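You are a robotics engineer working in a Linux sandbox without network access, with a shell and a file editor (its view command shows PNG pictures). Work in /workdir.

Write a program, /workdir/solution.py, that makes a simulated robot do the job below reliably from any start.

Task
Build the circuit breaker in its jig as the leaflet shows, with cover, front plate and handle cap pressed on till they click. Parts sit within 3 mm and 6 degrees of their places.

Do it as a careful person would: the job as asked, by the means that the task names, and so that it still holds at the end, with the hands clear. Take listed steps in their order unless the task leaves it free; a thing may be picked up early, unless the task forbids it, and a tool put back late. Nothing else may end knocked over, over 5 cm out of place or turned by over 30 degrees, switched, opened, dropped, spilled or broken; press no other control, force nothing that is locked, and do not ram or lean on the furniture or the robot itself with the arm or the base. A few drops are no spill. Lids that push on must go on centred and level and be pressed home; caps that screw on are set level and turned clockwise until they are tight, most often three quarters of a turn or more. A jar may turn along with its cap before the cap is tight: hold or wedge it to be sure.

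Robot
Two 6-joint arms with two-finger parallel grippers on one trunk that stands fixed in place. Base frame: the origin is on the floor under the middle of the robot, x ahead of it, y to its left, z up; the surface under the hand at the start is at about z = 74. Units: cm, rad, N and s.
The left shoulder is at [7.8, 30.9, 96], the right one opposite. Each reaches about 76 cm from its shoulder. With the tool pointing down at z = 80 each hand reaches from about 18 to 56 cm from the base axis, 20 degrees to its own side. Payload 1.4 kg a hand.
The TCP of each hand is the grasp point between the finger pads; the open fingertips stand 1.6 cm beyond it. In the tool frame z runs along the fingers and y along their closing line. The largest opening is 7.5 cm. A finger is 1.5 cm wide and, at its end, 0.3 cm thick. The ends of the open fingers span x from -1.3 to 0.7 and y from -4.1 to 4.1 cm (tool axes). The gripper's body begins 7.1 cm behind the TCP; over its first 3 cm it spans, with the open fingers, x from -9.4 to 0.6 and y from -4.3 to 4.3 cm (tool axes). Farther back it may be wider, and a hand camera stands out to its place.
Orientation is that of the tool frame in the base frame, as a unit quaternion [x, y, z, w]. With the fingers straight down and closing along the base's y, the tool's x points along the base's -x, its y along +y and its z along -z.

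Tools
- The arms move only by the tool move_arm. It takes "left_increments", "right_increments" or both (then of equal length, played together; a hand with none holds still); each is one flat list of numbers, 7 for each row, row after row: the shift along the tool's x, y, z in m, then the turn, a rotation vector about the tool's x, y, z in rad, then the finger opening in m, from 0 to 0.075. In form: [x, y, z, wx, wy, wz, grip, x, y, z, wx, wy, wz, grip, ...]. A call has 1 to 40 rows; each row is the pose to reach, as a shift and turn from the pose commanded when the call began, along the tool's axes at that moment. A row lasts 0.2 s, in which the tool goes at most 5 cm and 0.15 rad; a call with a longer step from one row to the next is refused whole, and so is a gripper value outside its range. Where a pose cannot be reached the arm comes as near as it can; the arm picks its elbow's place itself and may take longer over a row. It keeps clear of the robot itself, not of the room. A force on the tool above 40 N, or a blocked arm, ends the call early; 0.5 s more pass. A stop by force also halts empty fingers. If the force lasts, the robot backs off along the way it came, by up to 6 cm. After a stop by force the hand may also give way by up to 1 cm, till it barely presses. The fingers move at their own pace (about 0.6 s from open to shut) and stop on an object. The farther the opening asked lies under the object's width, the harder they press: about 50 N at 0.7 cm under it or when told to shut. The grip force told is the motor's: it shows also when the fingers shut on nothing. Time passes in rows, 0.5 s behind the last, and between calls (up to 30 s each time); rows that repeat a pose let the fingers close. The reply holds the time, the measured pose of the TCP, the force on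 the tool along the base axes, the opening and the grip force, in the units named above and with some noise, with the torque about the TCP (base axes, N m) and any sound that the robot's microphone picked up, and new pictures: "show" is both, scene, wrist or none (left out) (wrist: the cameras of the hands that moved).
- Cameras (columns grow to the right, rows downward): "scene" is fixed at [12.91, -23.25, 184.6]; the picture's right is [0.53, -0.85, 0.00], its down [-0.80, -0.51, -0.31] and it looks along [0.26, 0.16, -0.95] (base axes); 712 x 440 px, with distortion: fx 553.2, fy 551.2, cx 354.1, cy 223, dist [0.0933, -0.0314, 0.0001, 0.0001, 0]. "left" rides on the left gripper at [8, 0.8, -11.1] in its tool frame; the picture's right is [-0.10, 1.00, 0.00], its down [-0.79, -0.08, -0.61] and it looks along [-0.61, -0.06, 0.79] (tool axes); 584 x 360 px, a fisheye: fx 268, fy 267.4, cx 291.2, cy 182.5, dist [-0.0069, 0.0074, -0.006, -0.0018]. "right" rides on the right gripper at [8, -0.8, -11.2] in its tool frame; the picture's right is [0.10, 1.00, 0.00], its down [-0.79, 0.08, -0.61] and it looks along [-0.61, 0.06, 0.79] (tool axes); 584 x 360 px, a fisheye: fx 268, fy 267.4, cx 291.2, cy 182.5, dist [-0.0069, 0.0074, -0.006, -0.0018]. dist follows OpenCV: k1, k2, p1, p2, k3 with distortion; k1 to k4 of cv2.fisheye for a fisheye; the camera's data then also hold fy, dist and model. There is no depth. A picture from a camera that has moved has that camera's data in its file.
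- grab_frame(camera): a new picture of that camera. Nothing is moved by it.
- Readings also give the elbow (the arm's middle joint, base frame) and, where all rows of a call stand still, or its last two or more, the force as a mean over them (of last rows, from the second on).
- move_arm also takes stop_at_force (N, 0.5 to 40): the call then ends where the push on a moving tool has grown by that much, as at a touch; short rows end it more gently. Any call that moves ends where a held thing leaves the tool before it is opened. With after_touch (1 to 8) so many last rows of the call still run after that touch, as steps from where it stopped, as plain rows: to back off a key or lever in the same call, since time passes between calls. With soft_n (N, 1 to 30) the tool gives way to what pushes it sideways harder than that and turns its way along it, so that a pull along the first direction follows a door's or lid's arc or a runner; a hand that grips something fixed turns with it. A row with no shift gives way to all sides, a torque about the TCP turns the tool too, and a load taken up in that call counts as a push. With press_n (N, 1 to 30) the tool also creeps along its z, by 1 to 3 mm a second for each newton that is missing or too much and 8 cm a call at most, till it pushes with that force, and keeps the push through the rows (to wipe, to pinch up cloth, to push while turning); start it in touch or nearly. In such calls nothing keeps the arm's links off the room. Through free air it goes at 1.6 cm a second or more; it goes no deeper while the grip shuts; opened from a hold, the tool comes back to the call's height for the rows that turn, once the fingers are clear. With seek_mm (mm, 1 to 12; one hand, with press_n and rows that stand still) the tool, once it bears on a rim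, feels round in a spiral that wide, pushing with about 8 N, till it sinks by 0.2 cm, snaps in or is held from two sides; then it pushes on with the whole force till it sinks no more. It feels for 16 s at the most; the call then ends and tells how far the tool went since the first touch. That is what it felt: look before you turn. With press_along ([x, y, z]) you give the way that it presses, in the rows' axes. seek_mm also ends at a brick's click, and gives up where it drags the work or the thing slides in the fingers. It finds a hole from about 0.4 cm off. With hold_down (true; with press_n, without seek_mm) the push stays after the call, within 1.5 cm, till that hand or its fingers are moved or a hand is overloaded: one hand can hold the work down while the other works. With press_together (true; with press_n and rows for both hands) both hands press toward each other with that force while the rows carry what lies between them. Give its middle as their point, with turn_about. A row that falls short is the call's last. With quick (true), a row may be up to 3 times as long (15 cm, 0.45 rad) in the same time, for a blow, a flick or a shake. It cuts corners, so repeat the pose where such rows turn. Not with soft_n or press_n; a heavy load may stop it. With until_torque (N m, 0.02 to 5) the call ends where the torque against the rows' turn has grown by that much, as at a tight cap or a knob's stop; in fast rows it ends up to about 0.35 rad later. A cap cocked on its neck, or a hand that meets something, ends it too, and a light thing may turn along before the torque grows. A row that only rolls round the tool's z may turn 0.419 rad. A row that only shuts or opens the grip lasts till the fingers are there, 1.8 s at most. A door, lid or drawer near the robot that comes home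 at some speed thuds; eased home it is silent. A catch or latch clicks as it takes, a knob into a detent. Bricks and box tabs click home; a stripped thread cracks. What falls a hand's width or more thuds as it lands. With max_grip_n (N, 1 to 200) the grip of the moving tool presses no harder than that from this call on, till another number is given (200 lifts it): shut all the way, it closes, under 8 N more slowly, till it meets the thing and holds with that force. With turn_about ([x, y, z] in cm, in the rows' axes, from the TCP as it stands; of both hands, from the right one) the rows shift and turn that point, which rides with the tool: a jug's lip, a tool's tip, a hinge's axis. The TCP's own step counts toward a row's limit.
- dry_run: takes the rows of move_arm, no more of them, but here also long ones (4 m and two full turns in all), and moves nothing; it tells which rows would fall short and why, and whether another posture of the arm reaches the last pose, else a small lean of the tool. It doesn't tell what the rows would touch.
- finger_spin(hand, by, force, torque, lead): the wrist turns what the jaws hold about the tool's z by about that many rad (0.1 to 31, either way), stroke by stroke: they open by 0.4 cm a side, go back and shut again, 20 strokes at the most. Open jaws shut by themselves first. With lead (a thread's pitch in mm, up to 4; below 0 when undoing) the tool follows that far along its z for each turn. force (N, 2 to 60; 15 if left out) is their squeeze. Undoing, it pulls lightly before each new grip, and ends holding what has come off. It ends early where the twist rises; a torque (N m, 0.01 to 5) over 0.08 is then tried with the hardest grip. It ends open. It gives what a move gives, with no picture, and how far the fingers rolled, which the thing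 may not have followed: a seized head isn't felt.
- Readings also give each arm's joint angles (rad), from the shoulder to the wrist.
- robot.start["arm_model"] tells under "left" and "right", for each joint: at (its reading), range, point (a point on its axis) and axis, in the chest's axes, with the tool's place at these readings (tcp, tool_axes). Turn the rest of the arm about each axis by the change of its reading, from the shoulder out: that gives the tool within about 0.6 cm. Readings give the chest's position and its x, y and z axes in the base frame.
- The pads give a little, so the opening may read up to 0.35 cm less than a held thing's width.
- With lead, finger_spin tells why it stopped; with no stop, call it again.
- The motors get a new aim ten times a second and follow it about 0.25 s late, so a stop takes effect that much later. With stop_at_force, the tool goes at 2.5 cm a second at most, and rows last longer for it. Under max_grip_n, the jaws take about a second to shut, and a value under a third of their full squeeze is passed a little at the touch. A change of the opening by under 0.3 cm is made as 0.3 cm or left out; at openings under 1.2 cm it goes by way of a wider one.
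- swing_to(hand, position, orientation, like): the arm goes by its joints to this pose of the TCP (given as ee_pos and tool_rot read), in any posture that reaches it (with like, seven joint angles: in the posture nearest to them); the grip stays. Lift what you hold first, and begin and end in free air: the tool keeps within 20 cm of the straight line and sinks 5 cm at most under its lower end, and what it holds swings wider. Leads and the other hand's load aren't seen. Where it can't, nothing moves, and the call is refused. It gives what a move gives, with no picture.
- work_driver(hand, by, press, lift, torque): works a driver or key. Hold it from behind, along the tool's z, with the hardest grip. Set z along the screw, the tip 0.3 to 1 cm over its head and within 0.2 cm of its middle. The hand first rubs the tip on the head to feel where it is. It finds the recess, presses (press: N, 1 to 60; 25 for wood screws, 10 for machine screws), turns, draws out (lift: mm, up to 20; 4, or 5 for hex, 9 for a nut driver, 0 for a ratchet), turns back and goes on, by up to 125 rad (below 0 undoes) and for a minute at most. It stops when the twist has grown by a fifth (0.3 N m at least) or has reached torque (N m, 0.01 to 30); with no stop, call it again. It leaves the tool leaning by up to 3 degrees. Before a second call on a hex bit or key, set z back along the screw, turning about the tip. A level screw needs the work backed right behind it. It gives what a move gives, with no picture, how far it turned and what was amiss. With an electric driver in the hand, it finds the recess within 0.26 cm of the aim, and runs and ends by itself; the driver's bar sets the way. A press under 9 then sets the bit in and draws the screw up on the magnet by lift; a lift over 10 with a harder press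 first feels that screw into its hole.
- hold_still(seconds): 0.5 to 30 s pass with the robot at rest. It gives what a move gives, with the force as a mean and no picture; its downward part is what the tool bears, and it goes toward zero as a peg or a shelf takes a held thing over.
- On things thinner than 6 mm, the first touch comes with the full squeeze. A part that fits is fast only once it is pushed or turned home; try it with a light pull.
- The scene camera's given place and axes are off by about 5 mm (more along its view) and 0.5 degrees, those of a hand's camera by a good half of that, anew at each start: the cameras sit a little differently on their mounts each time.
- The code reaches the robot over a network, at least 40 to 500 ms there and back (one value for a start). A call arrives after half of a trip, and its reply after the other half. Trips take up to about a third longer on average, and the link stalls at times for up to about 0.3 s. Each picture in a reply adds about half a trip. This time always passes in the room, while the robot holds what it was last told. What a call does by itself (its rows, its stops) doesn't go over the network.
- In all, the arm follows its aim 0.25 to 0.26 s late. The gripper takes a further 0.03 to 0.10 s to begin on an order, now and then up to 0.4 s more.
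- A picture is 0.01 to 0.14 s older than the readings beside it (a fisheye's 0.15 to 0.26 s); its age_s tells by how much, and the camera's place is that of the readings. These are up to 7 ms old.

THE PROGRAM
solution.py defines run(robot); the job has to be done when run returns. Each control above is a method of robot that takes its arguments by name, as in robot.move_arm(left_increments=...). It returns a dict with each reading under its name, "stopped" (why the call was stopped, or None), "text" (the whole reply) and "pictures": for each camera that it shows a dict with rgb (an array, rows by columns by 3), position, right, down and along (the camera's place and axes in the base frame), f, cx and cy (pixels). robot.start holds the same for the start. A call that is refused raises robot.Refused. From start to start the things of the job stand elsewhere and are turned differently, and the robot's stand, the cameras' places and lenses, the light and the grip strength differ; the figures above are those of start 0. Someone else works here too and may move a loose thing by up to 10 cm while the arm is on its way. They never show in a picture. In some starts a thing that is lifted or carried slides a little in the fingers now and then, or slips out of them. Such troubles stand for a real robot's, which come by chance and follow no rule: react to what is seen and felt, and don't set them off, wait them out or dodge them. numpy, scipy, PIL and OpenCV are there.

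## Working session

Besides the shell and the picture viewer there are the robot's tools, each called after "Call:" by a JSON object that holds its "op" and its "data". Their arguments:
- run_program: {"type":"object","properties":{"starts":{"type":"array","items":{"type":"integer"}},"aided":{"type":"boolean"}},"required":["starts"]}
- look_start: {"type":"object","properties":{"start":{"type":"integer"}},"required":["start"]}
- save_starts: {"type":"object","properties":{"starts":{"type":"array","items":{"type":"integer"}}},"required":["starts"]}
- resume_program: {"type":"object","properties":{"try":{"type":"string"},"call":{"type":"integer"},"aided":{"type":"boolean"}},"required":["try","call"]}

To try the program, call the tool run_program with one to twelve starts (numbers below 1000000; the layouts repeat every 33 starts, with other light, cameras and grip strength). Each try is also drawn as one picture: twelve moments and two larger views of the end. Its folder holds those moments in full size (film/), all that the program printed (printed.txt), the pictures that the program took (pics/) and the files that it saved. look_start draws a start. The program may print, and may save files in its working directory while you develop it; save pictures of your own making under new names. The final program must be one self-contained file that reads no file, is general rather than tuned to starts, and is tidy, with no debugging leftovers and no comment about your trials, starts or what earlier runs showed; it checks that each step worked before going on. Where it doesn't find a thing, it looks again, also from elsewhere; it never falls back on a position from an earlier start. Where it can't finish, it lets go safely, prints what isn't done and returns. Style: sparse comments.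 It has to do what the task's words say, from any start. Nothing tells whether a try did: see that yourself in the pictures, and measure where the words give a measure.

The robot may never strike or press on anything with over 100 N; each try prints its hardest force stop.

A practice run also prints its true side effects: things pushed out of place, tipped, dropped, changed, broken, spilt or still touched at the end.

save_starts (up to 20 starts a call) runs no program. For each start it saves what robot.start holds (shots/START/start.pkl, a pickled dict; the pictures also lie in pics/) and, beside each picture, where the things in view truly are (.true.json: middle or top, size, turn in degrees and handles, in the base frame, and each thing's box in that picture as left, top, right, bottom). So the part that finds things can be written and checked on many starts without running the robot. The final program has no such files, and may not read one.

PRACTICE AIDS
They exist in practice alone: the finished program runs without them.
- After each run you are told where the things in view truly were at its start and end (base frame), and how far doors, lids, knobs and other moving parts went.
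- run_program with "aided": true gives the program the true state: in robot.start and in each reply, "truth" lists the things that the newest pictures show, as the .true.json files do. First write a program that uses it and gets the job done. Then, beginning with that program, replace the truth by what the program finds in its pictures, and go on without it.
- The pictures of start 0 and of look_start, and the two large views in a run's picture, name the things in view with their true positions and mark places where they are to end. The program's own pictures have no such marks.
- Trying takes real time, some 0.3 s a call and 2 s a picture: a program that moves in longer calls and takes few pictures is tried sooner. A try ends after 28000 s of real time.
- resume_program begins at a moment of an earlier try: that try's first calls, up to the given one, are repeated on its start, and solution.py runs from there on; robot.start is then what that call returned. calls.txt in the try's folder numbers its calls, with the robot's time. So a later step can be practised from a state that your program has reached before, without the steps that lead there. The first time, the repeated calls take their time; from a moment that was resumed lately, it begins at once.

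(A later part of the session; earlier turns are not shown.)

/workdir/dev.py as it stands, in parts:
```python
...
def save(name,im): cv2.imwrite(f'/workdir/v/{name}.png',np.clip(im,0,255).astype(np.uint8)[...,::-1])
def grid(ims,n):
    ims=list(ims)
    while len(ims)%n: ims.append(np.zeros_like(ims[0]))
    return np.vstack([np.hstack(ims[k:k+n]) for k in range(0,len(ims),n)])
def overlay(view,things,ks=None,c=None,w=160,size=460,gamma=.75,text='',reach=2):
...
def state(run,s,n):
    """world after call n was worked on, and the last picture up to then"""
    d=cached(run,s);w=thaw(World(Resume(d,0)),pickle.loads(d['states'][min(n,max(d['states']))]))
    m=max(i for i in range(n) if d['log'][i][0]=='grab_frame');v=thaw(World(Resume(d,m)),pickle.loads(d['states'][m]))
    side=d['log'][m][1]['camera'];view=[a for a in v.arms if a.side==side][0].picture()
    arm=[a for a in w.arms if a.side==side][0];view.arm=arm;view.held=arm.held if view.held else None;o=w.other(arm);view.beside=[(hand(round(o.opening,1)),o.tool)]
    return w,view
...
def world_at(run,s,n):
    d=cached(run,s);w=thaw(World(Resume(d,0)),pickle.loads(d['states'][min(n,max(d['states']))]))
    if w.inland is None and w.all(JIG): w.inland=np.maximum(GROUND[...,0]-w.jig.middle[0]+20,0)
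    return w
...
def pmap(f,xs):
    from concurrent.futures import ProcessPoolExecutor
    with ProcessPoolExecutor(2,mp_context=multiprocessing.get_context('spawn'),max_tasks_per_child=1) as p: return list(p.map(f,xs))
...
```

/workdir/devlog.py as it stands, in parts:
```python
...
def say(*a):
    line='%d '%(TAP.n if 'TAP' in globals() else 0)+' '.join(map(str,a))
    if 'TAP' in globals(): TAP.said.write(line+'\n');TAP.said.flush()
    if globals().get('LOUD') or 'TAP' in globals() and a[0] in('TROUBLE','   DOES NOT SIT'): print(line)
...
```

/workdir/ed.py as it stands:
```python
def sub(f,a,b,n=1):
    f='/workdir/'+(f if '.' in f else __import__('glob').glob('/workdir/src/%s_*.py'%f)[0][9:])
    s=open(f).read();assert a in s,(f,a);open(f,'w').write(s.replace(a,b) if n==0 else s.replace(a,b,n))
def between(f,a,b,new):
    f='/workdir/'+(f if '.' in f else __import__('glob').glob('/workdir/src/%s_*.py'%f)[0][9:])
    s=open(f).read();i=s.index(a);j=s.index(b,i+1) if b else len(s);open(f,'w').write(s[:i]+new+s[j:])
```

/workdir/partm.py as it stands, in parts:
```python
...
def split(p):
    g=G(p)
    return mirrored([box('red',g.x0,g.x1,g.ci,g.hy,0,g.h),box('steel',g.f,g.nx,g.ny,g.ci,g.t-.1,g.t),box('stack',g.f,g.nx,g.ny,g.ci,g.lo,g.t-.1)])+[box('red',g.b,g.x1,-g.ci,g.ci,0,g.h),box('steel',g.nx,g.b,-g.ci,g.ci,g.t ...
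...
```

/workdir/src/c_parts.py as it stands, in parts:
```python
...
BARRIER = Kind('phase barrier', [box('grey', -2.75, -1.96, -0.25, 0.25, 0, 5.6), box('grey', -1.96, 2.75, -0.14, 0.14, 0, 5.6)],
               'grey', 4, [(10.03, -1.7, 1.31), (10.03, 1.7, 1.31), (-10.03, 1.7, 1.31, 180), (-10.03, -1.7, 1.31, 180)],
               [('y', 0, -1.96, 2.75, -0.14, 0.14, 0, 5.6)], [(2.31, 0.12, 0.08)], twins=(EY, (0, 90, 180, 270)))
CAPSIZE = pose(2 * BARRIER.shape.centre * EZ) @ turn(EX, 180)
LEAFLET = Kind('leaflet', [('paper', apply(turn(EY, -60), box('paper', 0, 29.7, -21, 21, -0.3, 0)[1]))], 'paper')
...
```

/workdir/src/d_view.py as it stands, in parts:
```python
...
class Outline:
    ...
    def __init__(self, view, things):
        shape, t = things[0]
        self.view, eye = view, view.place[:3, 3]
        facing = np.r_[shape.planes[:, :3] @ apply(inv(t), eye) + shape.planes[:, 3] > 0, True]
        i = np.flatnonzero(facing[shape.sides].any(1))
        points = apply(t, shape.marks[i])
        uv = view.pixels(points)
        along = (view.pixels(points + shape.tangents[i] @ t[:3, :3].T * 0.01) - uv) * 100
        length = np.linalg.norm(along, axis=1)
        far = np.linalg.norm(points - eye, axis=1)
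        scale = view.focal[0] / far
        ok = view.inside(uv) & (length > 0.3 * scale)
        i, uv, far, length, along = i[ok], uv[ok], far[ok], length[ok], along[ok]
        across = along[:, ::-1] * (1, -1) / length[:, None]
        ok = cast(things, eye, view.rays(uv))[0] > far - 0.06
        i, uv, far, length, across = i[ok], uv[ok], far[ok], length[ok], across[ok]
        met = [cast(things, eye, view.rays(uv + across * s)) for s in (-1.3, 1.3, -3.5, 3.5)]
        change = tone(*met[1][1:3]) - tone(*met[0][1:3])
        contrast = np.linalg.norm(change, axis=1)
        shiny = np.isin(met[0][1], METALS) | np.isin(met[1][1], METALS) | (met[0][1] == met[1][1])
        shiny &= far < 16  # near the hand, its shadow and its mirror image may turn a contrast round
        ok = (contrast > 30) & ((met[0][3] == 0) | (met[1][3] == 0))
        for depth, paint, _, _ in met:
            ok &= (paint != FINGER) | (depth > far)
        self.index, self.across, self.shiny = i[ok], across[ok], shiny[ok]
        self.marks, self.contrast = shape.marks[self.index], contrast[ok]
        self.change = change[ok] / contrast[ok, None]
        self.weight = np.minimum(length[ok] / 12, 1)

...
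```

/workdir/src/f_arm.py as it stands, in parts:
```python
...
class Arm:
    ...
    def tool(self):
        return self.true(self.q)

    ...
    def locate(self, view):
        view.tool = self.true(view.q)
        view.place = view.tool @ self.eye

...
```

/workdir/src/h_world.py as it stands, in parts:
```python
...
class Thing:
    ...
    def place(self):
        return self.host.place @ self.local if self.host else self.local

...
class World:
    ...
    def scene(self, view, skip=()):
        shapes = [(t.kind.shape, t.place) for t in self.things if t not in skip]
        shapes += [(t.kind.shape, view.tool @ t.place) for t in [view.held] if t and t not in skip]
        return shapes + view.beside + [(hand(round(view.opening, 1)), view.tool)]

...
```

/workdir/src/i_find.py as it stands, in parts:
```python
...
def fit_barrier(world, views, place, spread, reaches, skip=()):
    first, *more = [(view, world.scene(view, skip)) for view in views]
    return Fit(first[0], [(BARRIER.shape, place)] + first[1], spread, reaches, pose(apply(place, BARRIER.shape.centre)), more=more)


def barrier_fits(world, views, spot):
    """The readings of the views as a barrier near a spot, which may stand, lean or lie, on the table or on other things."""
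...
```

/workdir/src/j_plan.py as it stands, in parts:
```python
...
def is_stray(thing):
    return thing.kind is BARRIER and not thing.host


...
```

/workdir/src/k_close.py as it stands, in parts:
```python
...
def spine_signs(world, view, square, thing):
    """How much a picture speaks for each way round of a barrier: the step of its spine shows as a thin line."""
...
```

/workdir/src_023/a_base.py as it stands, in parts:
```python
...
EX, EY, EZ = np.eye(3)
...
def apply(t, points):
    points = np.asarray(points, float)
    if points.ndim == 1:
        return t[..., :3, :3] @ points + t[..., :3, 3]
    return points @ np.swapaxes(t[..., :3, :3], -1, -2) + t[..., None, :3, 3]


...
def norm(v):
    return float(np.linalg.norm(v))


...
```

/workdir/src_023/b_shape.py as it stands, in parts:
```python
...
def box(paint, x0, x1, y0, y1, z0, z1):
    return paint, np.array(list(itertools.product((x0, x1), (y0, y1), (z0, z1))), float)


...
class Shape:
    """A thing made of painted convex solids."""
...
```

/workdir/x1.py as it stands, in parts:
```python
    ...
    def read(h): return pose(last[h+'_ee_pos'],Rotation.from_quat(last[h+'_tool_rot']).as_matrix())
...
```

View /workdir/v/a.png

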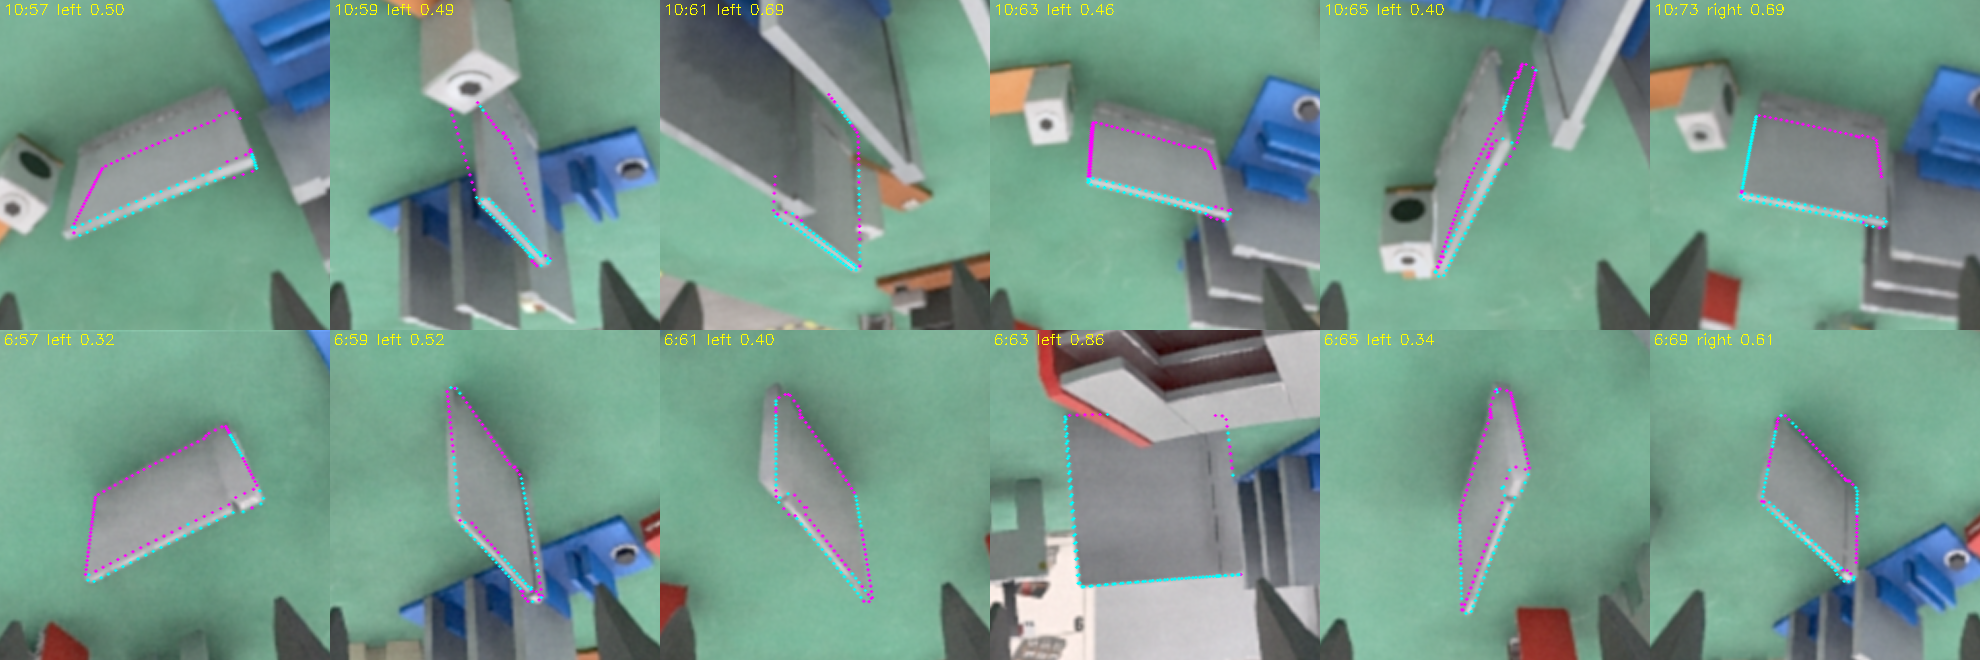

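```bash
cd /workdir && for f in runs/0{16,17,18,19,20,21,23}_start*/say.txt; do n=$(grep -c "slipped" $f); b=$(grep -c "grip .* of 0.28" $f); [ $n -gt 0 ] && { echo "$f barriergrips=$b"; grep "slipped" $f | cut -c1-80; }; done; echo; grep -l "grip .* of 0.28" runs/0{16,17,18,19,20,21,23}_start*/say.txt | wc -l; cat runs/0{16,17,18,19,20,21,23}_start*/say.txt | grep -c "grip .* of 0.28";  cat runs/0{16,17,18,19,20,21,23}_start*/say.txt | grep -c "grip .* of "
```

```text
runs/016_start38/say.txt barriergrips=4
172 TROUBLE the splitter pack slipped out of the fingers
runs/019_start4/say.txt barriergrips=5
504 TROUBLE the phase barrier slipped out of the fingers
runs/020_start14/say.txt barriergrips=0
96 TROUBLE the splitter pack slipped out of the fingers
230 TROUBLE the trip unit slipped out of the fingers
runs/020_start16/say.txt barriergrips=0
79 TROUBLE the fixed contact slipped out of the fingers
136 TROUBLE the fixed contact slipped out of the fingers
298 TROUBLE the trip unit slipped out of the fingers
runs/020_start22/say.txt barriergrips=0
306 TROUBLE the trip unit slipped out of the fingers
runs/020_start32/say.txt barriergrips=0
183 TROUBLE the fixed contact slipped out of the fingers
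runs/021_start18/say.txt barriergrips=4
143 TROUBLE the splitter pack slipped out of the fingers
runs/021_start22/say.txt barriergrips=0
86 TROUBLE the fixed contact slipped out of the fingers
runs/021_start25/say.txt barriergrips=4
81 TROUBLE the fixed contact slipped out of the fingers
runs/021_start32/say.txt barriergrips=0
424 TROUBLE the fixed contact slipped out of the fingers
runs/023_start29/say.txt barriergrips=0
113 TROUBLE the fixed contact slipped out of the fingers
runs/023_start35/say.txt barriergrips=6
691 TROUBLE the handle cap slipped out of the fingers
runs/023_start41/say.txt barriergrips=4
307 TROUBLE the cover slipped out of the fingers
321 TROUBLE the cover slipped out of the fingers
runs/023_start65/say.txt barriergrips=0
48 TROUBLE the fixed contact slipped out of the fingers
138 TROUBLE the fixed contact slipped out of the fingers
167 TROUBLE the fixed contact slipped out of the fingers

33
132
979
```

```bash
cd /workdir && sed -n 1,124p src/b_shape.py | grep -v "^$" | cut -c1-170 | sed -n 1,75p; cat > t46.py <<'E'
import dev;dev.LOUD=False
from dev import *
def cases():
    out=[]
    for s in (1,2,3,4,6,7,10,12,14,19,22,32):
        cur=[]
        for l in open(f'runs/024_start{s}/say.txt').read().splitlines()+['0 end']:
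            if 'examine barrier' in l: cur.append(int(l.split()[0]))
            elif cur and 'SHORT' not in l and 'HEARD' not in l: out.append((s,tuple(cur)));cur=[]
    return out
def load_case(s,ns):
    w=world_at(24,s,ns[0]-1);V=[]
    for n in ns:
        v=state(24,s,n)[1];v.arm=w.arms[v.arm.side=='right'];v.arm.locate(v);v.beside=[];V.append(v)
    c=V[0].place[:3,3]+V[0].tool[:3,:3]@np.array([-0.31,0,0.95])*17
    th=min([t for t in w.things if is_stray(t)],key=lambda t:norm(t.middle-c))
    return w,V,th
if __name__=='__main__':
    C=cases();print(len(C),[(s,n[0],len(n)) for s,n in C])
E
python3 t46.py
```

```text
# ---------------------------------------------------------------- shapes
PAINT = {  # colour of an upper face and of a side face, with the mat as it is given here
    'mat': ((100, 160, 130), (65, 104, 85)), 'board': ((150, 88, 63), (84, 55, 38)),
    'black': ((62, 59, 60), (27, 26, 26)), 'hole': ((52, 50, 51), (30, 29, 28)),
    'steel': ((218, 210, 213), (108, 116, 108)), 'copper': ((224, 129, 74), (85, 63, 32)),
    'red': ((232, 74, 70), (121, 34, 27)), 'brown': ((155, 97, 70), (97, 56, 30)),
    'cream': ((243, 230, 210), (132, 125, 100)), 'white': ((250, 240, 243), (134, 134, 128)),
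    'orange': ((270, 146, 86), (150, 85, 40)), 'blue': ((105, 143, 222), (19, 66, 124)),
    'navy': ((51, 93, 170), (12, 40, 88)), 'yellow': ((258, 220, 78), (140, 118, 22)),
    'grey': ((165, 162, 165), (78, 83, 91)), 'mirror': ((185, 182, 183), (83, 107, 94)),
    'slate': ((80, 76, 78), (37, 34, 31)), 'brass': ((163, 140, 76), (95, 97, 43)),
    'stack': ((110, 112, 114), (62, 62, 60)), 'paper': ((230, 214, 203), (200, 188, 176)),
    'finger': ((55, 55, 55), (50, 52, 51)),
}
PAINTS = list(PAINT)
TONES = np.array(list(PAINT.values()), np.float32)
FINGER, METALS = PAINTS.index('finger'), [PAINTS.index(paint) for paint in ('steel', 'mirror', 'brass')]
def box(paint, x0, x1, y0, y1, z0, z1):
    return paint, np.array(list(itertools.product((x0, x1), (y0, y1), (z0, z1))), float)
def patch(paint, x0, x1, y0, y1, z):
    return box(paint, x0, x1, y0, y1, z - 0.01, z + 0.01)
def peg(paint, centre, radius, length, axis=2, sides=8):
    a = (np.arange(sides) + 0.5) * 2 * np.pi / sides
    ring = [(radius * np.cos(t), radius * np.sin(t), h) for h in (0, length) for t in a]
    return paint, np.roll(np.array(ring), axis + 1, axis=1) + centre
def mirrored(solids, axis=1):
    return solids + [(paint, v * (1 - 2 * np.eye(3)[axis])) for paint, v in solids]
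def spread(solids, offsets):
    return [(paint, v + o) for o in offsets for paint, v in solids]
class Shape:
    """A thing made of painted convex solids."""
    def __init__(self, solids, step=0.25):
        planes, first, paints, ends, sides, points, base = [], [], [], [], [], [], 0
        for paint, v in solids:
            faces = []
            for eq in ConvexHull(v).equations:
                if not any(np.abs(eq - f).max() < 1e-6 for f in faces):
                    faces.append(eq)
            faces = np.array(faces)
            on = np.abs(v @ faces[:, :3].T + faces[:, 3]) < 1e-6
            size = np.ptp(v, axis=0)
            thin = int(np.argmin(size))
            for i, j in itertools.combinations(range(len(v)), 2):
                shared = np.flatnonzero(on[i] & on[j])
                doubled = size[thin] < 0.05 and min(v[i, thin], v[j, thin]) < v[:, thin].mean()
                if len(shared) == 2 and not doubled and paint != 'finger':
                    ends.append((base + i, base + j))
                    sides.append(shared + len(planes) if size[thin] >= 0.05 else (-1, -1))
            first.append(len(planes))
            planes += list(faces)
            paints += [PAINTS.index(paint)] * len(faces)
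            points.append(v)
            base += len(v)
        self.solids, self.points = points, np.vstack(points)
        self.planes, self.paints, counts = np.array(planes), np.array(paints), np.diff(first + [len(planes)])
        self.groups = [np.array(first)[counts == n, None] + np.arange(n) for n in np.unique(counts)]
        self.lo, self.hi = self.points.min(0), self.points.max(0)
        self.centre, self.radius = (self.lo + self.hi) / 2, norm(self.hi - self.lo) / 2
        marks = []
        for (i, j), faces in zip(ends, sides):
            n = int(norm(self.points[i] - self.points[j]) / step + 0.4)
            marks += [(i, j, *faces, (k + 0.5) / n) for k in range(n)]
        marks = np.array(marks).reshape(-1, 5)
        self.ends, self.sides, self.share = marks[:, :2].astype(int), marks[:, 2:4].astype(int), marks[:, 4:]
        a, b = self.points[self.ends[:, 0]], self.points[self.ends[:, 1]]
        self.marks = a + (b - a) * self.share
        self.tangents = (b - a) / np.linalg.norm(b - a, axis=1, keepdims=True)
    def cast(self, origin, rays):
        """Distance to the first face along each ray (own frame), and that face."""
        gap = self.planes[:, :3] @ origin + self.planes[:, 3]
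        scaled = (-self.planes[:, :3] / np.where(gap == 0, 1e-9, gap)[:, None]).astype(np.float32)
        rays = np.ascontiguousarray(rays.T, np.float32)
        nearest, face = np.full(rays.shape[1], 1e-6, np.float32), np.zeros(rays.shape[1], int)
        for group in self.groups:
            ranked = np.take_along_axis(group, np.argsort(-gap[group], 1), 1)
85 [(1, 57, 3), (1, 100, 3), (1, 193, 3), (2, 57, 8), (2, 157, 3), (3, 57, 3), (3, 100, 3), (3, 190, 3), (3, 196, 8), (3, 222, 3), (3, 288, 3), (3, 368, 6), (3, 442, 3), (4, 56, 6), (4, 102, 6), (4, 143, 6), (4, 205, 8), (4, 457, 6), (4, 494, 6), (4, 532, 4), (6, 57, 6), (6, 107, 3), (6, 128, 2), (6, 235, 5), (6, 255, 3), (6, 286, 4), (7, 57, 8), (7, 111, 8), (7, 214, 8), (7, 420, 10), (7, 448, 10), (7, 476, 10), (7, 504, 10), (7, 532, 10), (7, 560, 10), (10, 57, 8), (10, 263, 3), (10, 284, 7), (10, 306, 7), (10, 329, 6), (10, 531, 6), (10, 545, 7), (12, 57, 8), (12, 82, 8), (12, 118, 4), (12, 140, 8), (12, 185, 6), (12, 237, 6), (12, 439, 8), (12, 463, 6), (12, 483, 8), (12, 501, 6), (12, 521, 8), (12, 539, 4), (12, 555, 3), (12, 565, 6), (14, 57, 8), (14, 94, 8), (14, 125, 3), (14, 142, 8), (14, 179, 8), (14, 389, 10), (14, 417, 10), (14, 445, 10), (14, 473, 10), (14, 501, 10), (14, 529, 10), (14, 557, 10), (19, 56, 7), (19, 159, 7), (19, 189, 5), (19, 199, 3), (19, 227, 3), (19, 256, 3), (19, 300, 3), (19, 623, 9), (22, 56, 3), (22, 76, 3), (22, 109, 3), (22, 131, 3), (22, 137, 3), (22, 189, 3), (22, 218, 3), (32, 57, 5), (32, 117, 3)]
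```

```bash
cd /workdir && python3 - <<'E'
from ed import *
sub('b','''    """A thing made of painted convex solids."""

    def __init__(self, solids, step=0.25):
''','''    """A thing made of painted convex solids. plain: it may show brighter or darker than its paints say."""

    def __init__(self, solids, step=0.25, plain=False):
''')
sub('b',"        self.solids, self.points = points, np.vstack(points)\n","        self.solids, self.points, self.plain = points, np.vstack(points), plain\n")
sub('d',"self.index, self.across, self.shiny = i[ok], across[ok], shiny[ok]","self.index, self.across, self.shiny = i[ok], across[ok], shiny[ok] | shape.plain")
sub('c',"CAPSIZE = ","SQUARE = Shape([box('grey', -2.75, 2.75, -0.16, 0.16, 0, 5.6)], plain=True)\nCAPSIZE = ")
sub('i',"[(BARRIER.shape, place)] + first[1]","[(SQUARE, place)] + first[1]")
E
cat > t47.py <<'E'
import dev;dev.LOUD=False
from dev import *
from t46 import *
def job(c):
    s,ns=c;w,V,th=load_case(s,ns[:5]);w.things.remove(th)
    F=sorted(barrier_fits(w,V,th.middle*(1,1,0)+EZ*74),key=lambda f:-f.score*f.seen)
    if not F: return '%d:%d none'%(s,ns[0]),[]
    f=F[0];w.things.append(th);th.local=f.place;ev=[];ims=[]
    for v in V:
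        g=fit_barrier(w,[v],f.place,(0.4,0.4,0.2,0.03,0.03,0.03),(8,6,4,3,2,2),[th])
        ev.append(spine_signs(w,v,g.place,th))
        ims.append((g.seen*g.score,overlay(v,[(SQUARE,g.place)]+w.scene(v,[th]),[0],None,150,220,text='%d:%d %.2f'%(s,ns[0],g.score))))
    return '%d:%d sc%.2f up%s low%.2f ev%s'%(s,ns[0],f.score,f.place[2,:3].round(2),apply(f.place,SQUARE.points)[:,2].min()-74,np.sum(ev,0)),[i for _,i in ims[:3]]
if __name__=='__main__':
    pick={(1,57),(1,100),(1,193),(2,57),(2,157),(3,57),(3,100),(3,196),(4,56),(4,102),(4,205),(4,457),(6,57),(6,235),(7,57),(7,111),(7,420),(10,57),(12,57),(12,140),(12,439),(14,57),(14,389),(19,56),(19,189),(22,56),(22,131)}
    r=pmap(job,[c for c in cases() if (c[0],c[1][0]) in pick])
    for t,_ in r: print(t)
    save('a',grid([i for _,x in r for i in (x+[np.zeros((220,220,3),np.uint8)]*3)[:3]],9))
E
python3 t47.py
```

```text
1:57 sc0.74 up[-0.    0.04  1.  ] low0.60 ev[ 1.37  0.    0.   -0.6 ]
1:100 sc0.71 up[0.03 0.67 0.74] low-0.12 ev[ 0.    0.   -0.6   0.29]
1:193 sc0.59 up[-0.08  1.   -0.02] low-0.50 ev[ 4.5 -0.6  0.  -0.6]
2:57 sc0.76 up[-0.98  0.01  0.19] low0.14 ev[ 0.   -0.6  -1.2   0.85]
2:157 sc0.72 up[-0.03  1.    0.01] low-0.06 ev[ 1.5 -0.6 -1.2 -1.2]
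3:57 sc0.70 up[ 0.   -0.03  1.  ] low0.66 ev[ 3.   0.   0.  -0.6]
3:100 sc0.61 up[-0.01  0.    1.  ] low0.08 ev[-1.18  0.    1.5  -1.8 ]
3:196 sc0.24 up[-0.27  0.74  0.61] low1.63 ev[ 0.92  0.   -0.18  0.17]
4:56 sc0.68 up[ 0.01 -0.04  1.  ] low0.49 ev[ 0.    0.   -0.33  0.  ]
4:102 sc0.61 up[-0.01  0.01  1.  ] low-0.07 ev[-0.5   0.   -0.23 -0.13]
4:205 sc0.80 up[-0.   -0.01  1.  ] low-0.04 ev[ 0.    0.   -0.24 -0.81]
4:457 sc0.71 up[-0.01 -0.01  1.  ] low0.11 ev[-0.6   0.    0.   -0.58]
6:57 sc0.42 up[-0.01  0.12  0.99] low0.28 ev[ 1.5   0.   -1.2  -0.13]
6:235 sc0.37 up[-0.46  0.88  0.09] low3.49 ev[-0.6  -1.06 -2.4  -0.52]
7:57 sc0.80 up[-0.01  0.    1.  ] low0.52 ev[ 1.5   0.   -0.47 -1.8 ]
7:111 sc0.74 up[-0.   -0.01  1.  ] low-0.09 ev[-0.6   0.   -0.6  -0.72]
7:420 sc0.75 up[-0.   -0.01  1.  ] low-0.10 ev[ 0.    0.   -0.6   1.27]
10:57 sc0.76 up[-0.01  0.    1.  ] low0.10 ev[-1.03  0.   -0.6  -1.24]
12:57 sc0.69 up[0.01 0.   1.  ] low0.08 ev[-1.2   0.   -0.91 -1.28]
12:140 sc0.70 up[ 0.   -0.01  1.  ] low-0.15 ev[-0.6   0.   -0.6  -0.99]
12:439 sc0.30 up[-0.52  0.76  0.39] low4.61 ev[-1.8  0.  -0.6  0.3]
14:57 sc0.80 up[0.   0.01 1.  ] low0.70 ev[-0.6  0.  -0.6 -1.2]
14:389 sc0.51 up[-1.    0.01 -0.  ] low0.34 ev[ 0.   -0.34 -0.36 -0.3 ]
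19:56 sc0.60 up[-0.   -0.03  1.  ] low0.38 ev[ 0.    0.   -0.59  0.  ]
19:189 sc0.55 up[-0.    0.01  1.  ] low0.37 ev[ 1.5   0.   -0.6   1.02]
22:56 sc0.67 up[-0.02  0.9   0.44] low0.23 ev[ 1.17 -0.6  -1.2  -0.6 ]
22:131 sc0.58 up[-0.02  1.    0.09] low0.24 ev[ 1.5 -1.2 -1.2 -0.6]
```

View /workdir/v/a.png

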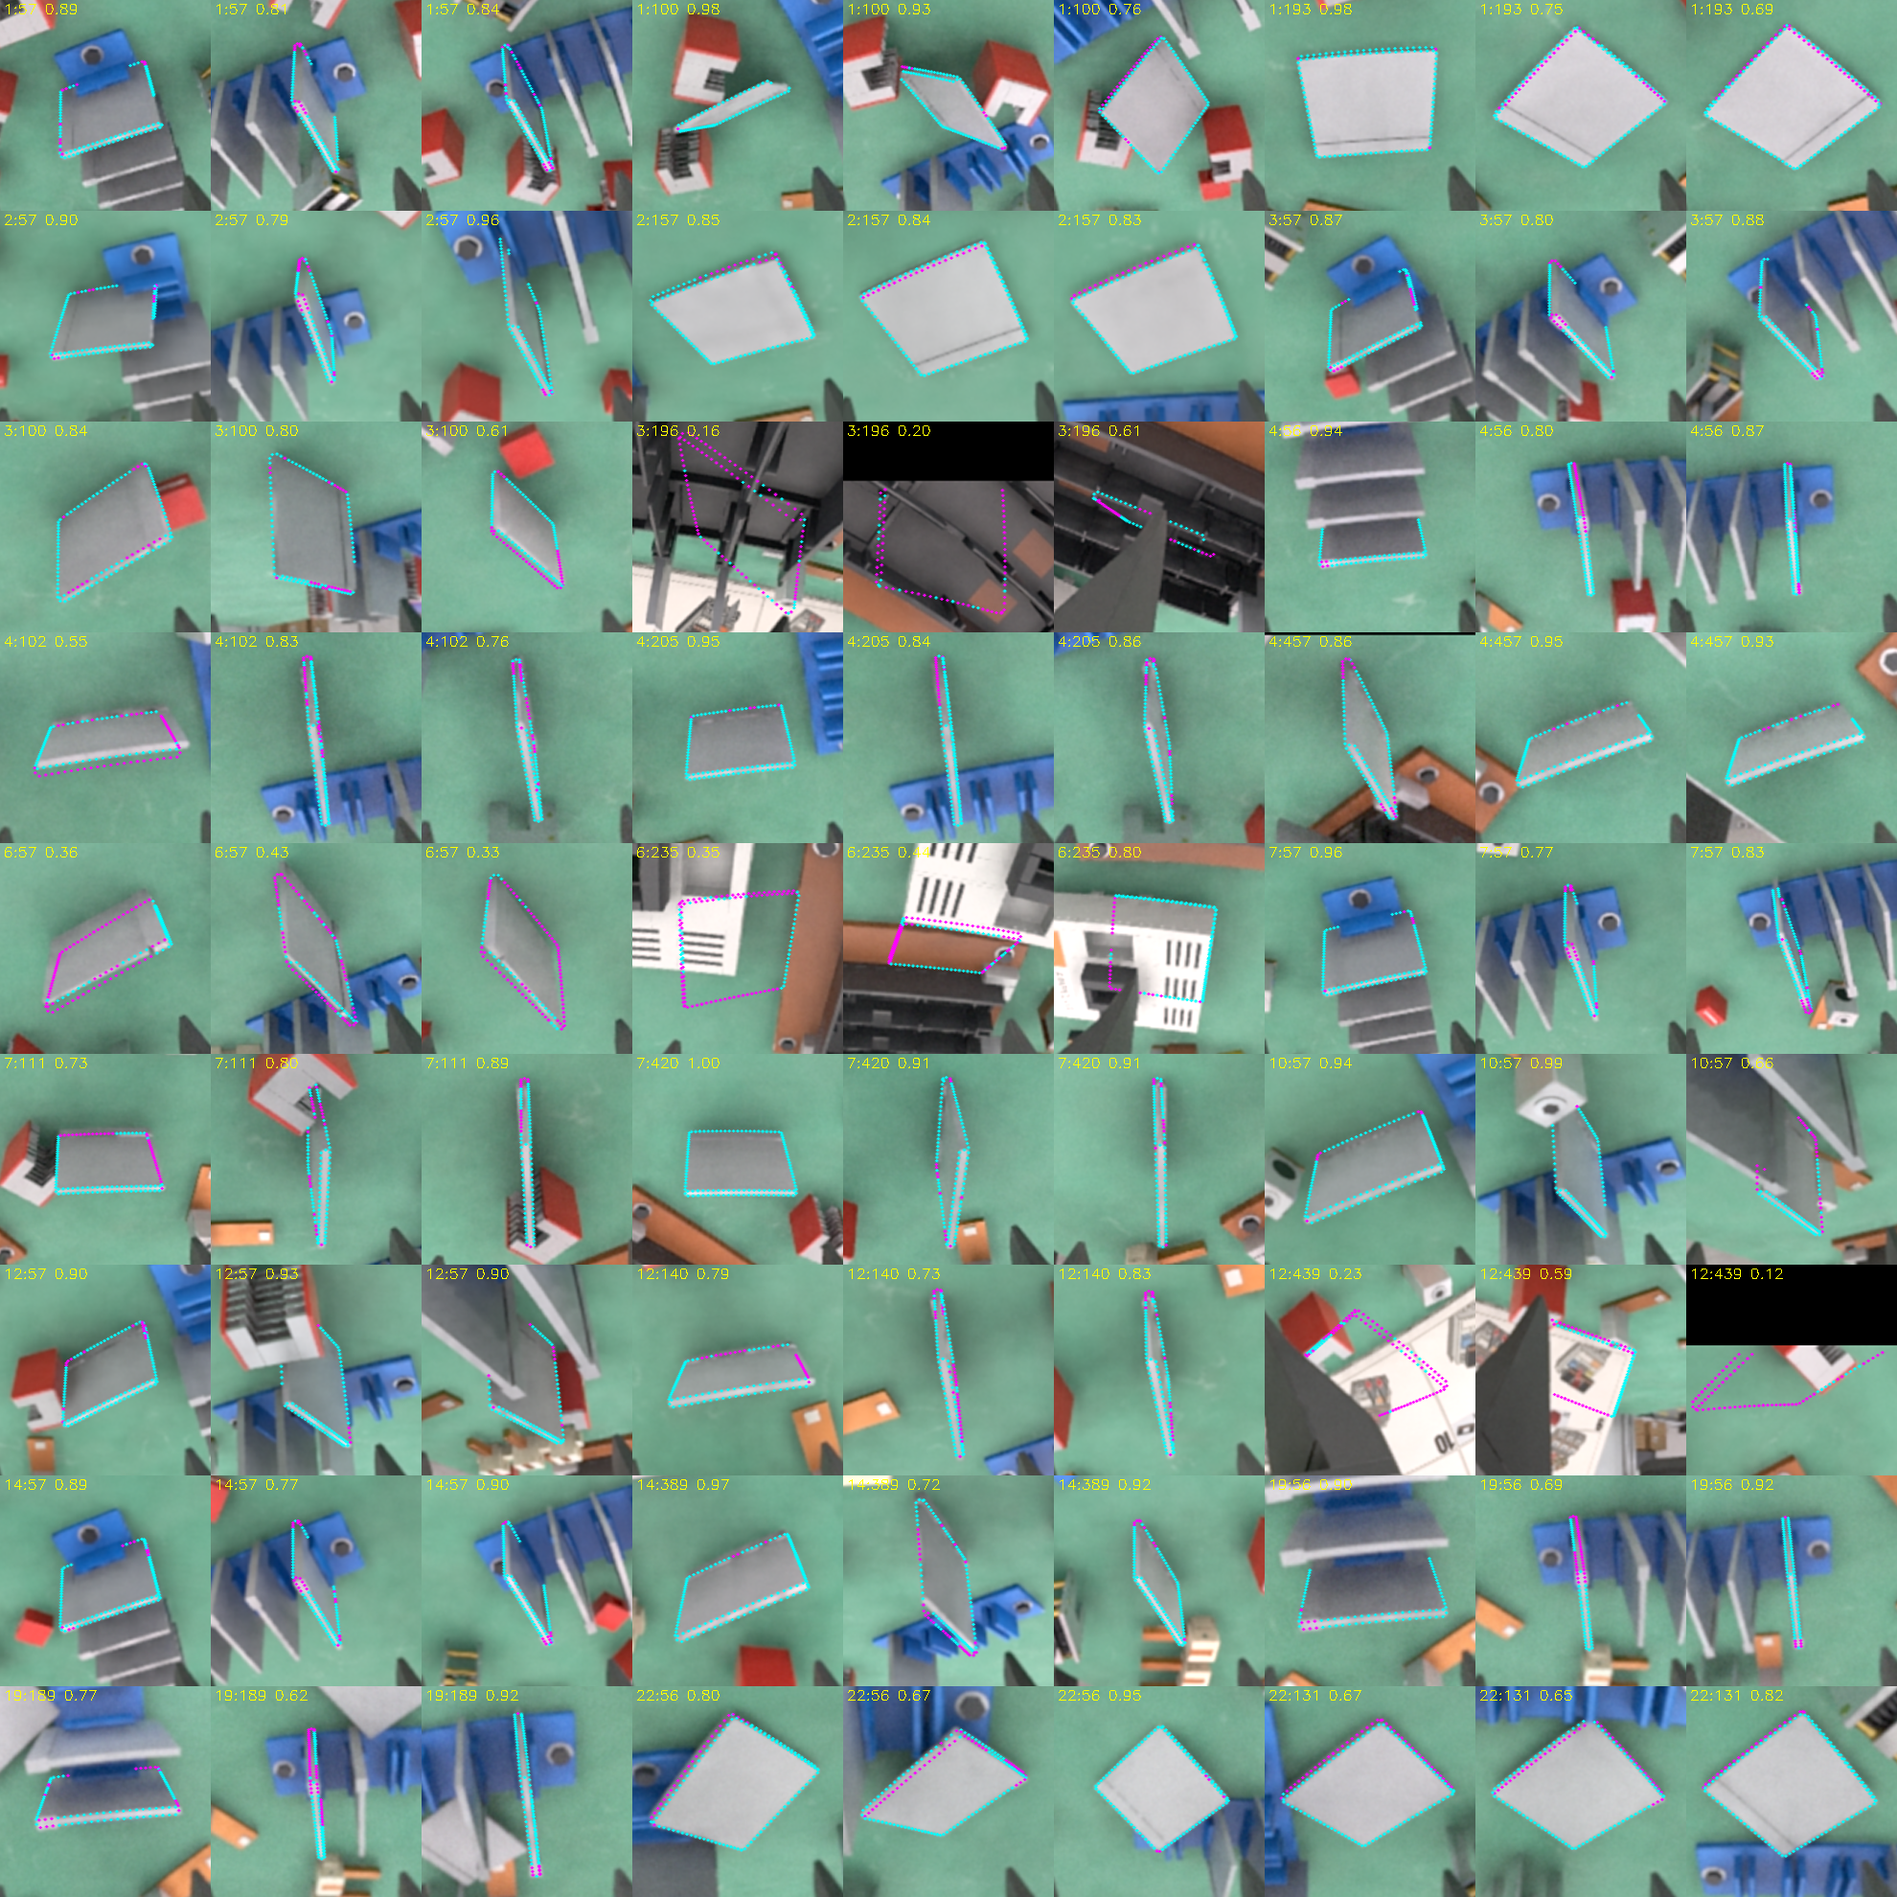

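```bash
cd /workdir && f(){ grep -v "rehearsed\|peck\|  jig \|still there\| aim \|MARK\|solved\|examine barrier" runs/024_start$1/say.txt | awk -v a=$2 -v b=$3 '$1>=a && $1<=b' | cut -c1-170; echo; }; f 32 108 242; f 3 91 190; f 22 47 76; f 22 122 190
```

```text
108    HEARD thud None
108 DROPPED 10 [42.68 24.68 94.33]
108 TROUBLE the phase barrier slipped out of the fingers
115    barrier? 0.77 221 [39.8  24.81 74.99] lean 75 0.00 True
115    looked; missing []
121    barrier 0.53 [-0.04 -0.08  0.1 ] [-0.01  0.96  0.26]
121 phase barrier [10.03  1.7   1.31] phas [56. 31.] Ly40/40>[30. -7.]=11.9 then phas [56. 31.] Ry50/50=0.0
126    sight 0.88+0.64 [ 0.25 -0.05  0.01] 0.9
127    at [-0.33 -0.05 -0.24] [-0.45 -0.2   0.14] [0.2 0.8 0.7]
128    at [-0.03 -0.08  0.03] [-0.11  0.09 -0.15] [ 0.2 -0.9  0.2]
129    grip 0.16 of 0.28
135    at [ 0.01 -0.03  0.08] [-0.06  0.23  0.08] [0.1 0.6 1.2]
136    grip 0.41 of 0.28
146    side 0.86 [-0.05  0.    0.05] [ 0. -1.  0.]
150    side 0.89 [-0.    0.   -0.15] [0. 1. 0.]
153    side 0.92 [-0.    0.   -0.15] [0.  0.5 0. ]
156    end [ 0.   -0.22  0.03]
160    side sits 0.57 [0.11 0.   0.09] [0. 3. 0.]
160 phase barrier [-10.03   1.7    1.31] phas [58. 31.] Ly21/20=2.6
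165    sight 1.16+0.79 [0.1  0.09 0.09] -0.3
166    at [-0.23  0.33 -0.45] [-0.58 -0.29  0.38] [3.8 0.7 0.3]
167    at [-0.03  0.14 -0.3 ] [-0.26  0.03  0.26] [-0.1  0.7  1.1]
168    grip 0.19 of 0.28
174    side 0.69 [-0.15  0.    0.15] [0. 1. 0.]
177    end [-0.04  0.08  0.15]
181    side sits 0.28 [0.08 0.   0.5 ] [0. 4. 0.]
185    sits 0.74 92
185    off [-0.04  0.08 -0.1 ] [0.56 3.24 0.11] misfit 2.6
185 phase barrier [-10.03  -1.7    1.31] phas [46. -2.] Ry10/10=0.7
190    at [ 0.02 -0.03 -0.07] [-0.29 -0.19  0.25] [0.6 0.2 0.6]
191    grip 0.35 of 0.28
197    side 0.71 [0.21 0.   0.14] [0. 4. 0.]
201    side 0.71 [0.05 0.   0.  ] [ 0.  -0.5  0. ]
204    end [0.12 0.12 0.22]
208    side sits 0.46 [0.17 0.   1.15] [0. 1. 0.]
212    sits 0.73 94
212    off [-0.04 -0.09 -0.06] [-0.63  2.81 -0.54] misfit 2.3
212 phase barrier [43.09 33.2  74.59] phas [40. 25.] Lx0/11>[43. 33.]=1.2
216    at [ 0.03 -0.02  0.15] [ 0.29 -0.01 -0.06] [0.7 0.2 1.1]
218    grip 5.43 of 5.50
222    down [0.06 0.04 0.87] [-4.   1.4  8.4]
222 TROUBLE the spot for the phase barrier is not free
228    looked; missing []
228 phase barrier [43.09 33.2  74.59] phas [40. 25.] Lx0/11>[43. 33.]=1.2
232    down [0.08 0.   0.9 ] [-0.8  0.9  8. ]
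232 TROUBLE the spot for the phase barrier is not free
238    looked; missing []
242    down [0.08 0.12 1.19] [-2.3  0.  10.9]
242 TROUBLE the spot for the phase barrier is not free

91 DROPPED 6 [44.76  5.23 86.52]
91 TROUBLE the phase barrier slipped out of the fingers
98    barrier? 0.45 141 [39.58  4.78 76.84] lean 15 0.00 True
98    looked; missing []
104    barrier 0.31 [0.22 0.3  0.17] [ 0.97  0.22 -0.03]
104 phase barrier [10.03  1.7   1.31] phas [42. 15.] Ry35/35=2.7
108    sight 1.02+0.78 [ 0.01 -0.24  0.28] -0.3
109    at [ 0.03 -0.04  0.07] [-0.05 -0.11 -0.12] [0.5 0.3 0.9]
110    grip 0.17 of 0.28
116    side 0.74 [-0.06  0.    0.35] [ 0. -2.  0.]
119    end [0.17 0.09 0.13]
123    side sits 0.60 [0.06 0.   0.1 ] [0. 3. 0.]
123 phase barrier [-10.03   1.7    1.31] phas [45. 15.] Ly20/20=2.1
127    sight 1.22+0.79 [-0.08 -0.4   0.36] 0.2
128    at [ 0.05 -0.02  0.04] [-0.22  0.29 -0.25] [ 0.   0.5 -0.1]
129    grip 0.17 of 0.28
137    end [-0.1  -0.06  0.  ]
141    sits 0.82 61
141    off [-0.23  0.04  0.25] [0.1  6.86 0.05] misfit 2.4
141 phase barrier [-10.03  -1.7    1.31] phas [ 31. -18.] Ry0/0=0.6
146    at [-0.02  0.02 -0.02] [-0.03  0.05 -0.03] [0.7 0.5 1.3]
147    grip 0.34 of 0.28
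153    side 0.79 [0.23 0.   0.54] [0. 3. 0.]
158    side 0.81 [0.4  0.   0.49] [  0. -14.   0.]
162    side 0.53 [0.46 0.   0.54] [ 0.  -4.5  0. ]
165    side 0.76 [-0.04  0.    0.36] [  0. -20.   0.]
165 TROUBLE the phase barrier sits badly in the fingers
165 phase barrier [-10.03  -1.7    1.31] phas [ 31. -18.] Ry0/0=0.6
173    side 0.72 [-0.31  0.   -0.14] [0. 2. 0.]
173 TROUBLE the phase barrier sits badly in the fingers
178    down [0.09 0.07 0.27] [-1.5  0.3  3.1]
188    barrier? 0.82 248 [44.63 -1.09 74.03] lean 88 0.00 True
188    barrier? 0.42 108 [ 43.48 -11.86  76.83] lean 17 0.00 True
188    looked; missing []

47 DROPPED 6 [50.01 19.17 86.78]
47 TROUBLE the phase barrier slipped out of the fingers
54    barrier? 0.75 112 [44.73 33.13 75.22] lean 67 0.00 True
54    looked; missing []
60    barrier 0.61 [-0.31 -0.18  0.27] [-0.04  0.91  0.41]
60 phase barrier [10.03 -1.7   1.31] phas [44. 33.] Lx24/90>[46. -7.]=7.8 then phas [44. 33.] Ry69/35=0.0
63    at [-0.12  0.01 -0.37] [ 0.21  0.16 -0.01] [-0.2  0.7  4.1]
64    at [-0.16 -0.   -0.33] [ 0.28 -0.01  0.02] [-1.2  0.6  6. ]
65    at [-0.14 -0.02 -0.31] [ 0.01  0.1  -0.23] [-2.5  0.4  8.3]
67    grip 0.67 of 5.50
68 TROUBLE the fingers missed the phase barrier
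74    barrier? 0.82 236 [47.69 34.98 74.5 ] lean 84 0.00 True
74    looked; missing []

122 DROPPED 8 [53.24 15.51 86.42]
122 TROUBLE the phase barrier slipped out of the fingers
129    barrier? 0.82 252 [52.39 19.66 74.17] lean 85 0.11 True
129    looked; missing []
135    barrier 0.53 [ 0.08 -0.   -0.06] [0.   1.   0.08]
141    barrier 0.76 [-0.18 -0.15  0.19] [-0.02  1.    0.03]
141 phase barrier [10.03  1.7   1.31] phas [53. 29.] Ly45/45=6.0
144    sight 1.08+0.61 [ 0.07 -0.31  0.24] -1.0
145    at [ 0.01 -0.    0.08] [ 0.21 -0.02 -0.11] [-0.1  0.4  1.2]
146    grip 0.38 of 0.28
152    side 0.63 [-0.18  0.    0.41] [0.  2.5 0. ]
156    side 0.57 [ 0.    0.   -0.05] [ 0.  -0.5  0. ]
159    side 0.53 [ 0.05  0.   -0.05] [ 0.  -1.5  0. ]
162    side 0.54 [ 0.05  0.   -0.1 ] [ 0.  -0.5  0. ]
165    end [-0.14 -0.01  0.19]
169    side sits 0.50 [ 0.28  0.   -0.38] [ 0. -4.  0.]
173    sits 0.52 69
173    off [ 0.28 -0.18 -0.11] [-0.29  2.19  0.51] misfit 2.1
173 phase barrier [38.89  8.71 74.26] phas [48. 35.] Lx16/15>[39.  9.]=1.3
176    at [-0.1  -0.05 -0.36] [-0.09  0.15  0.19] [-0.3 -0.2  4.1]
177    at [-0.11 -0.04 -0.35] [-0.25 -0.16 -0.04] [-1.5  0.4  4.5]
178    at [-0.15 -0.07 -0.34] [ 0.   -0.18 -0.07] [-0.5  1.2  6.3]
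180    grip 0.00 of 5.50
181 TROUBLE the fingers missed the phase barrier
187    barrier? 0.72 229 [48.43 34.94 74.25] lean 85 0.00 True
187    looked; missing []
```

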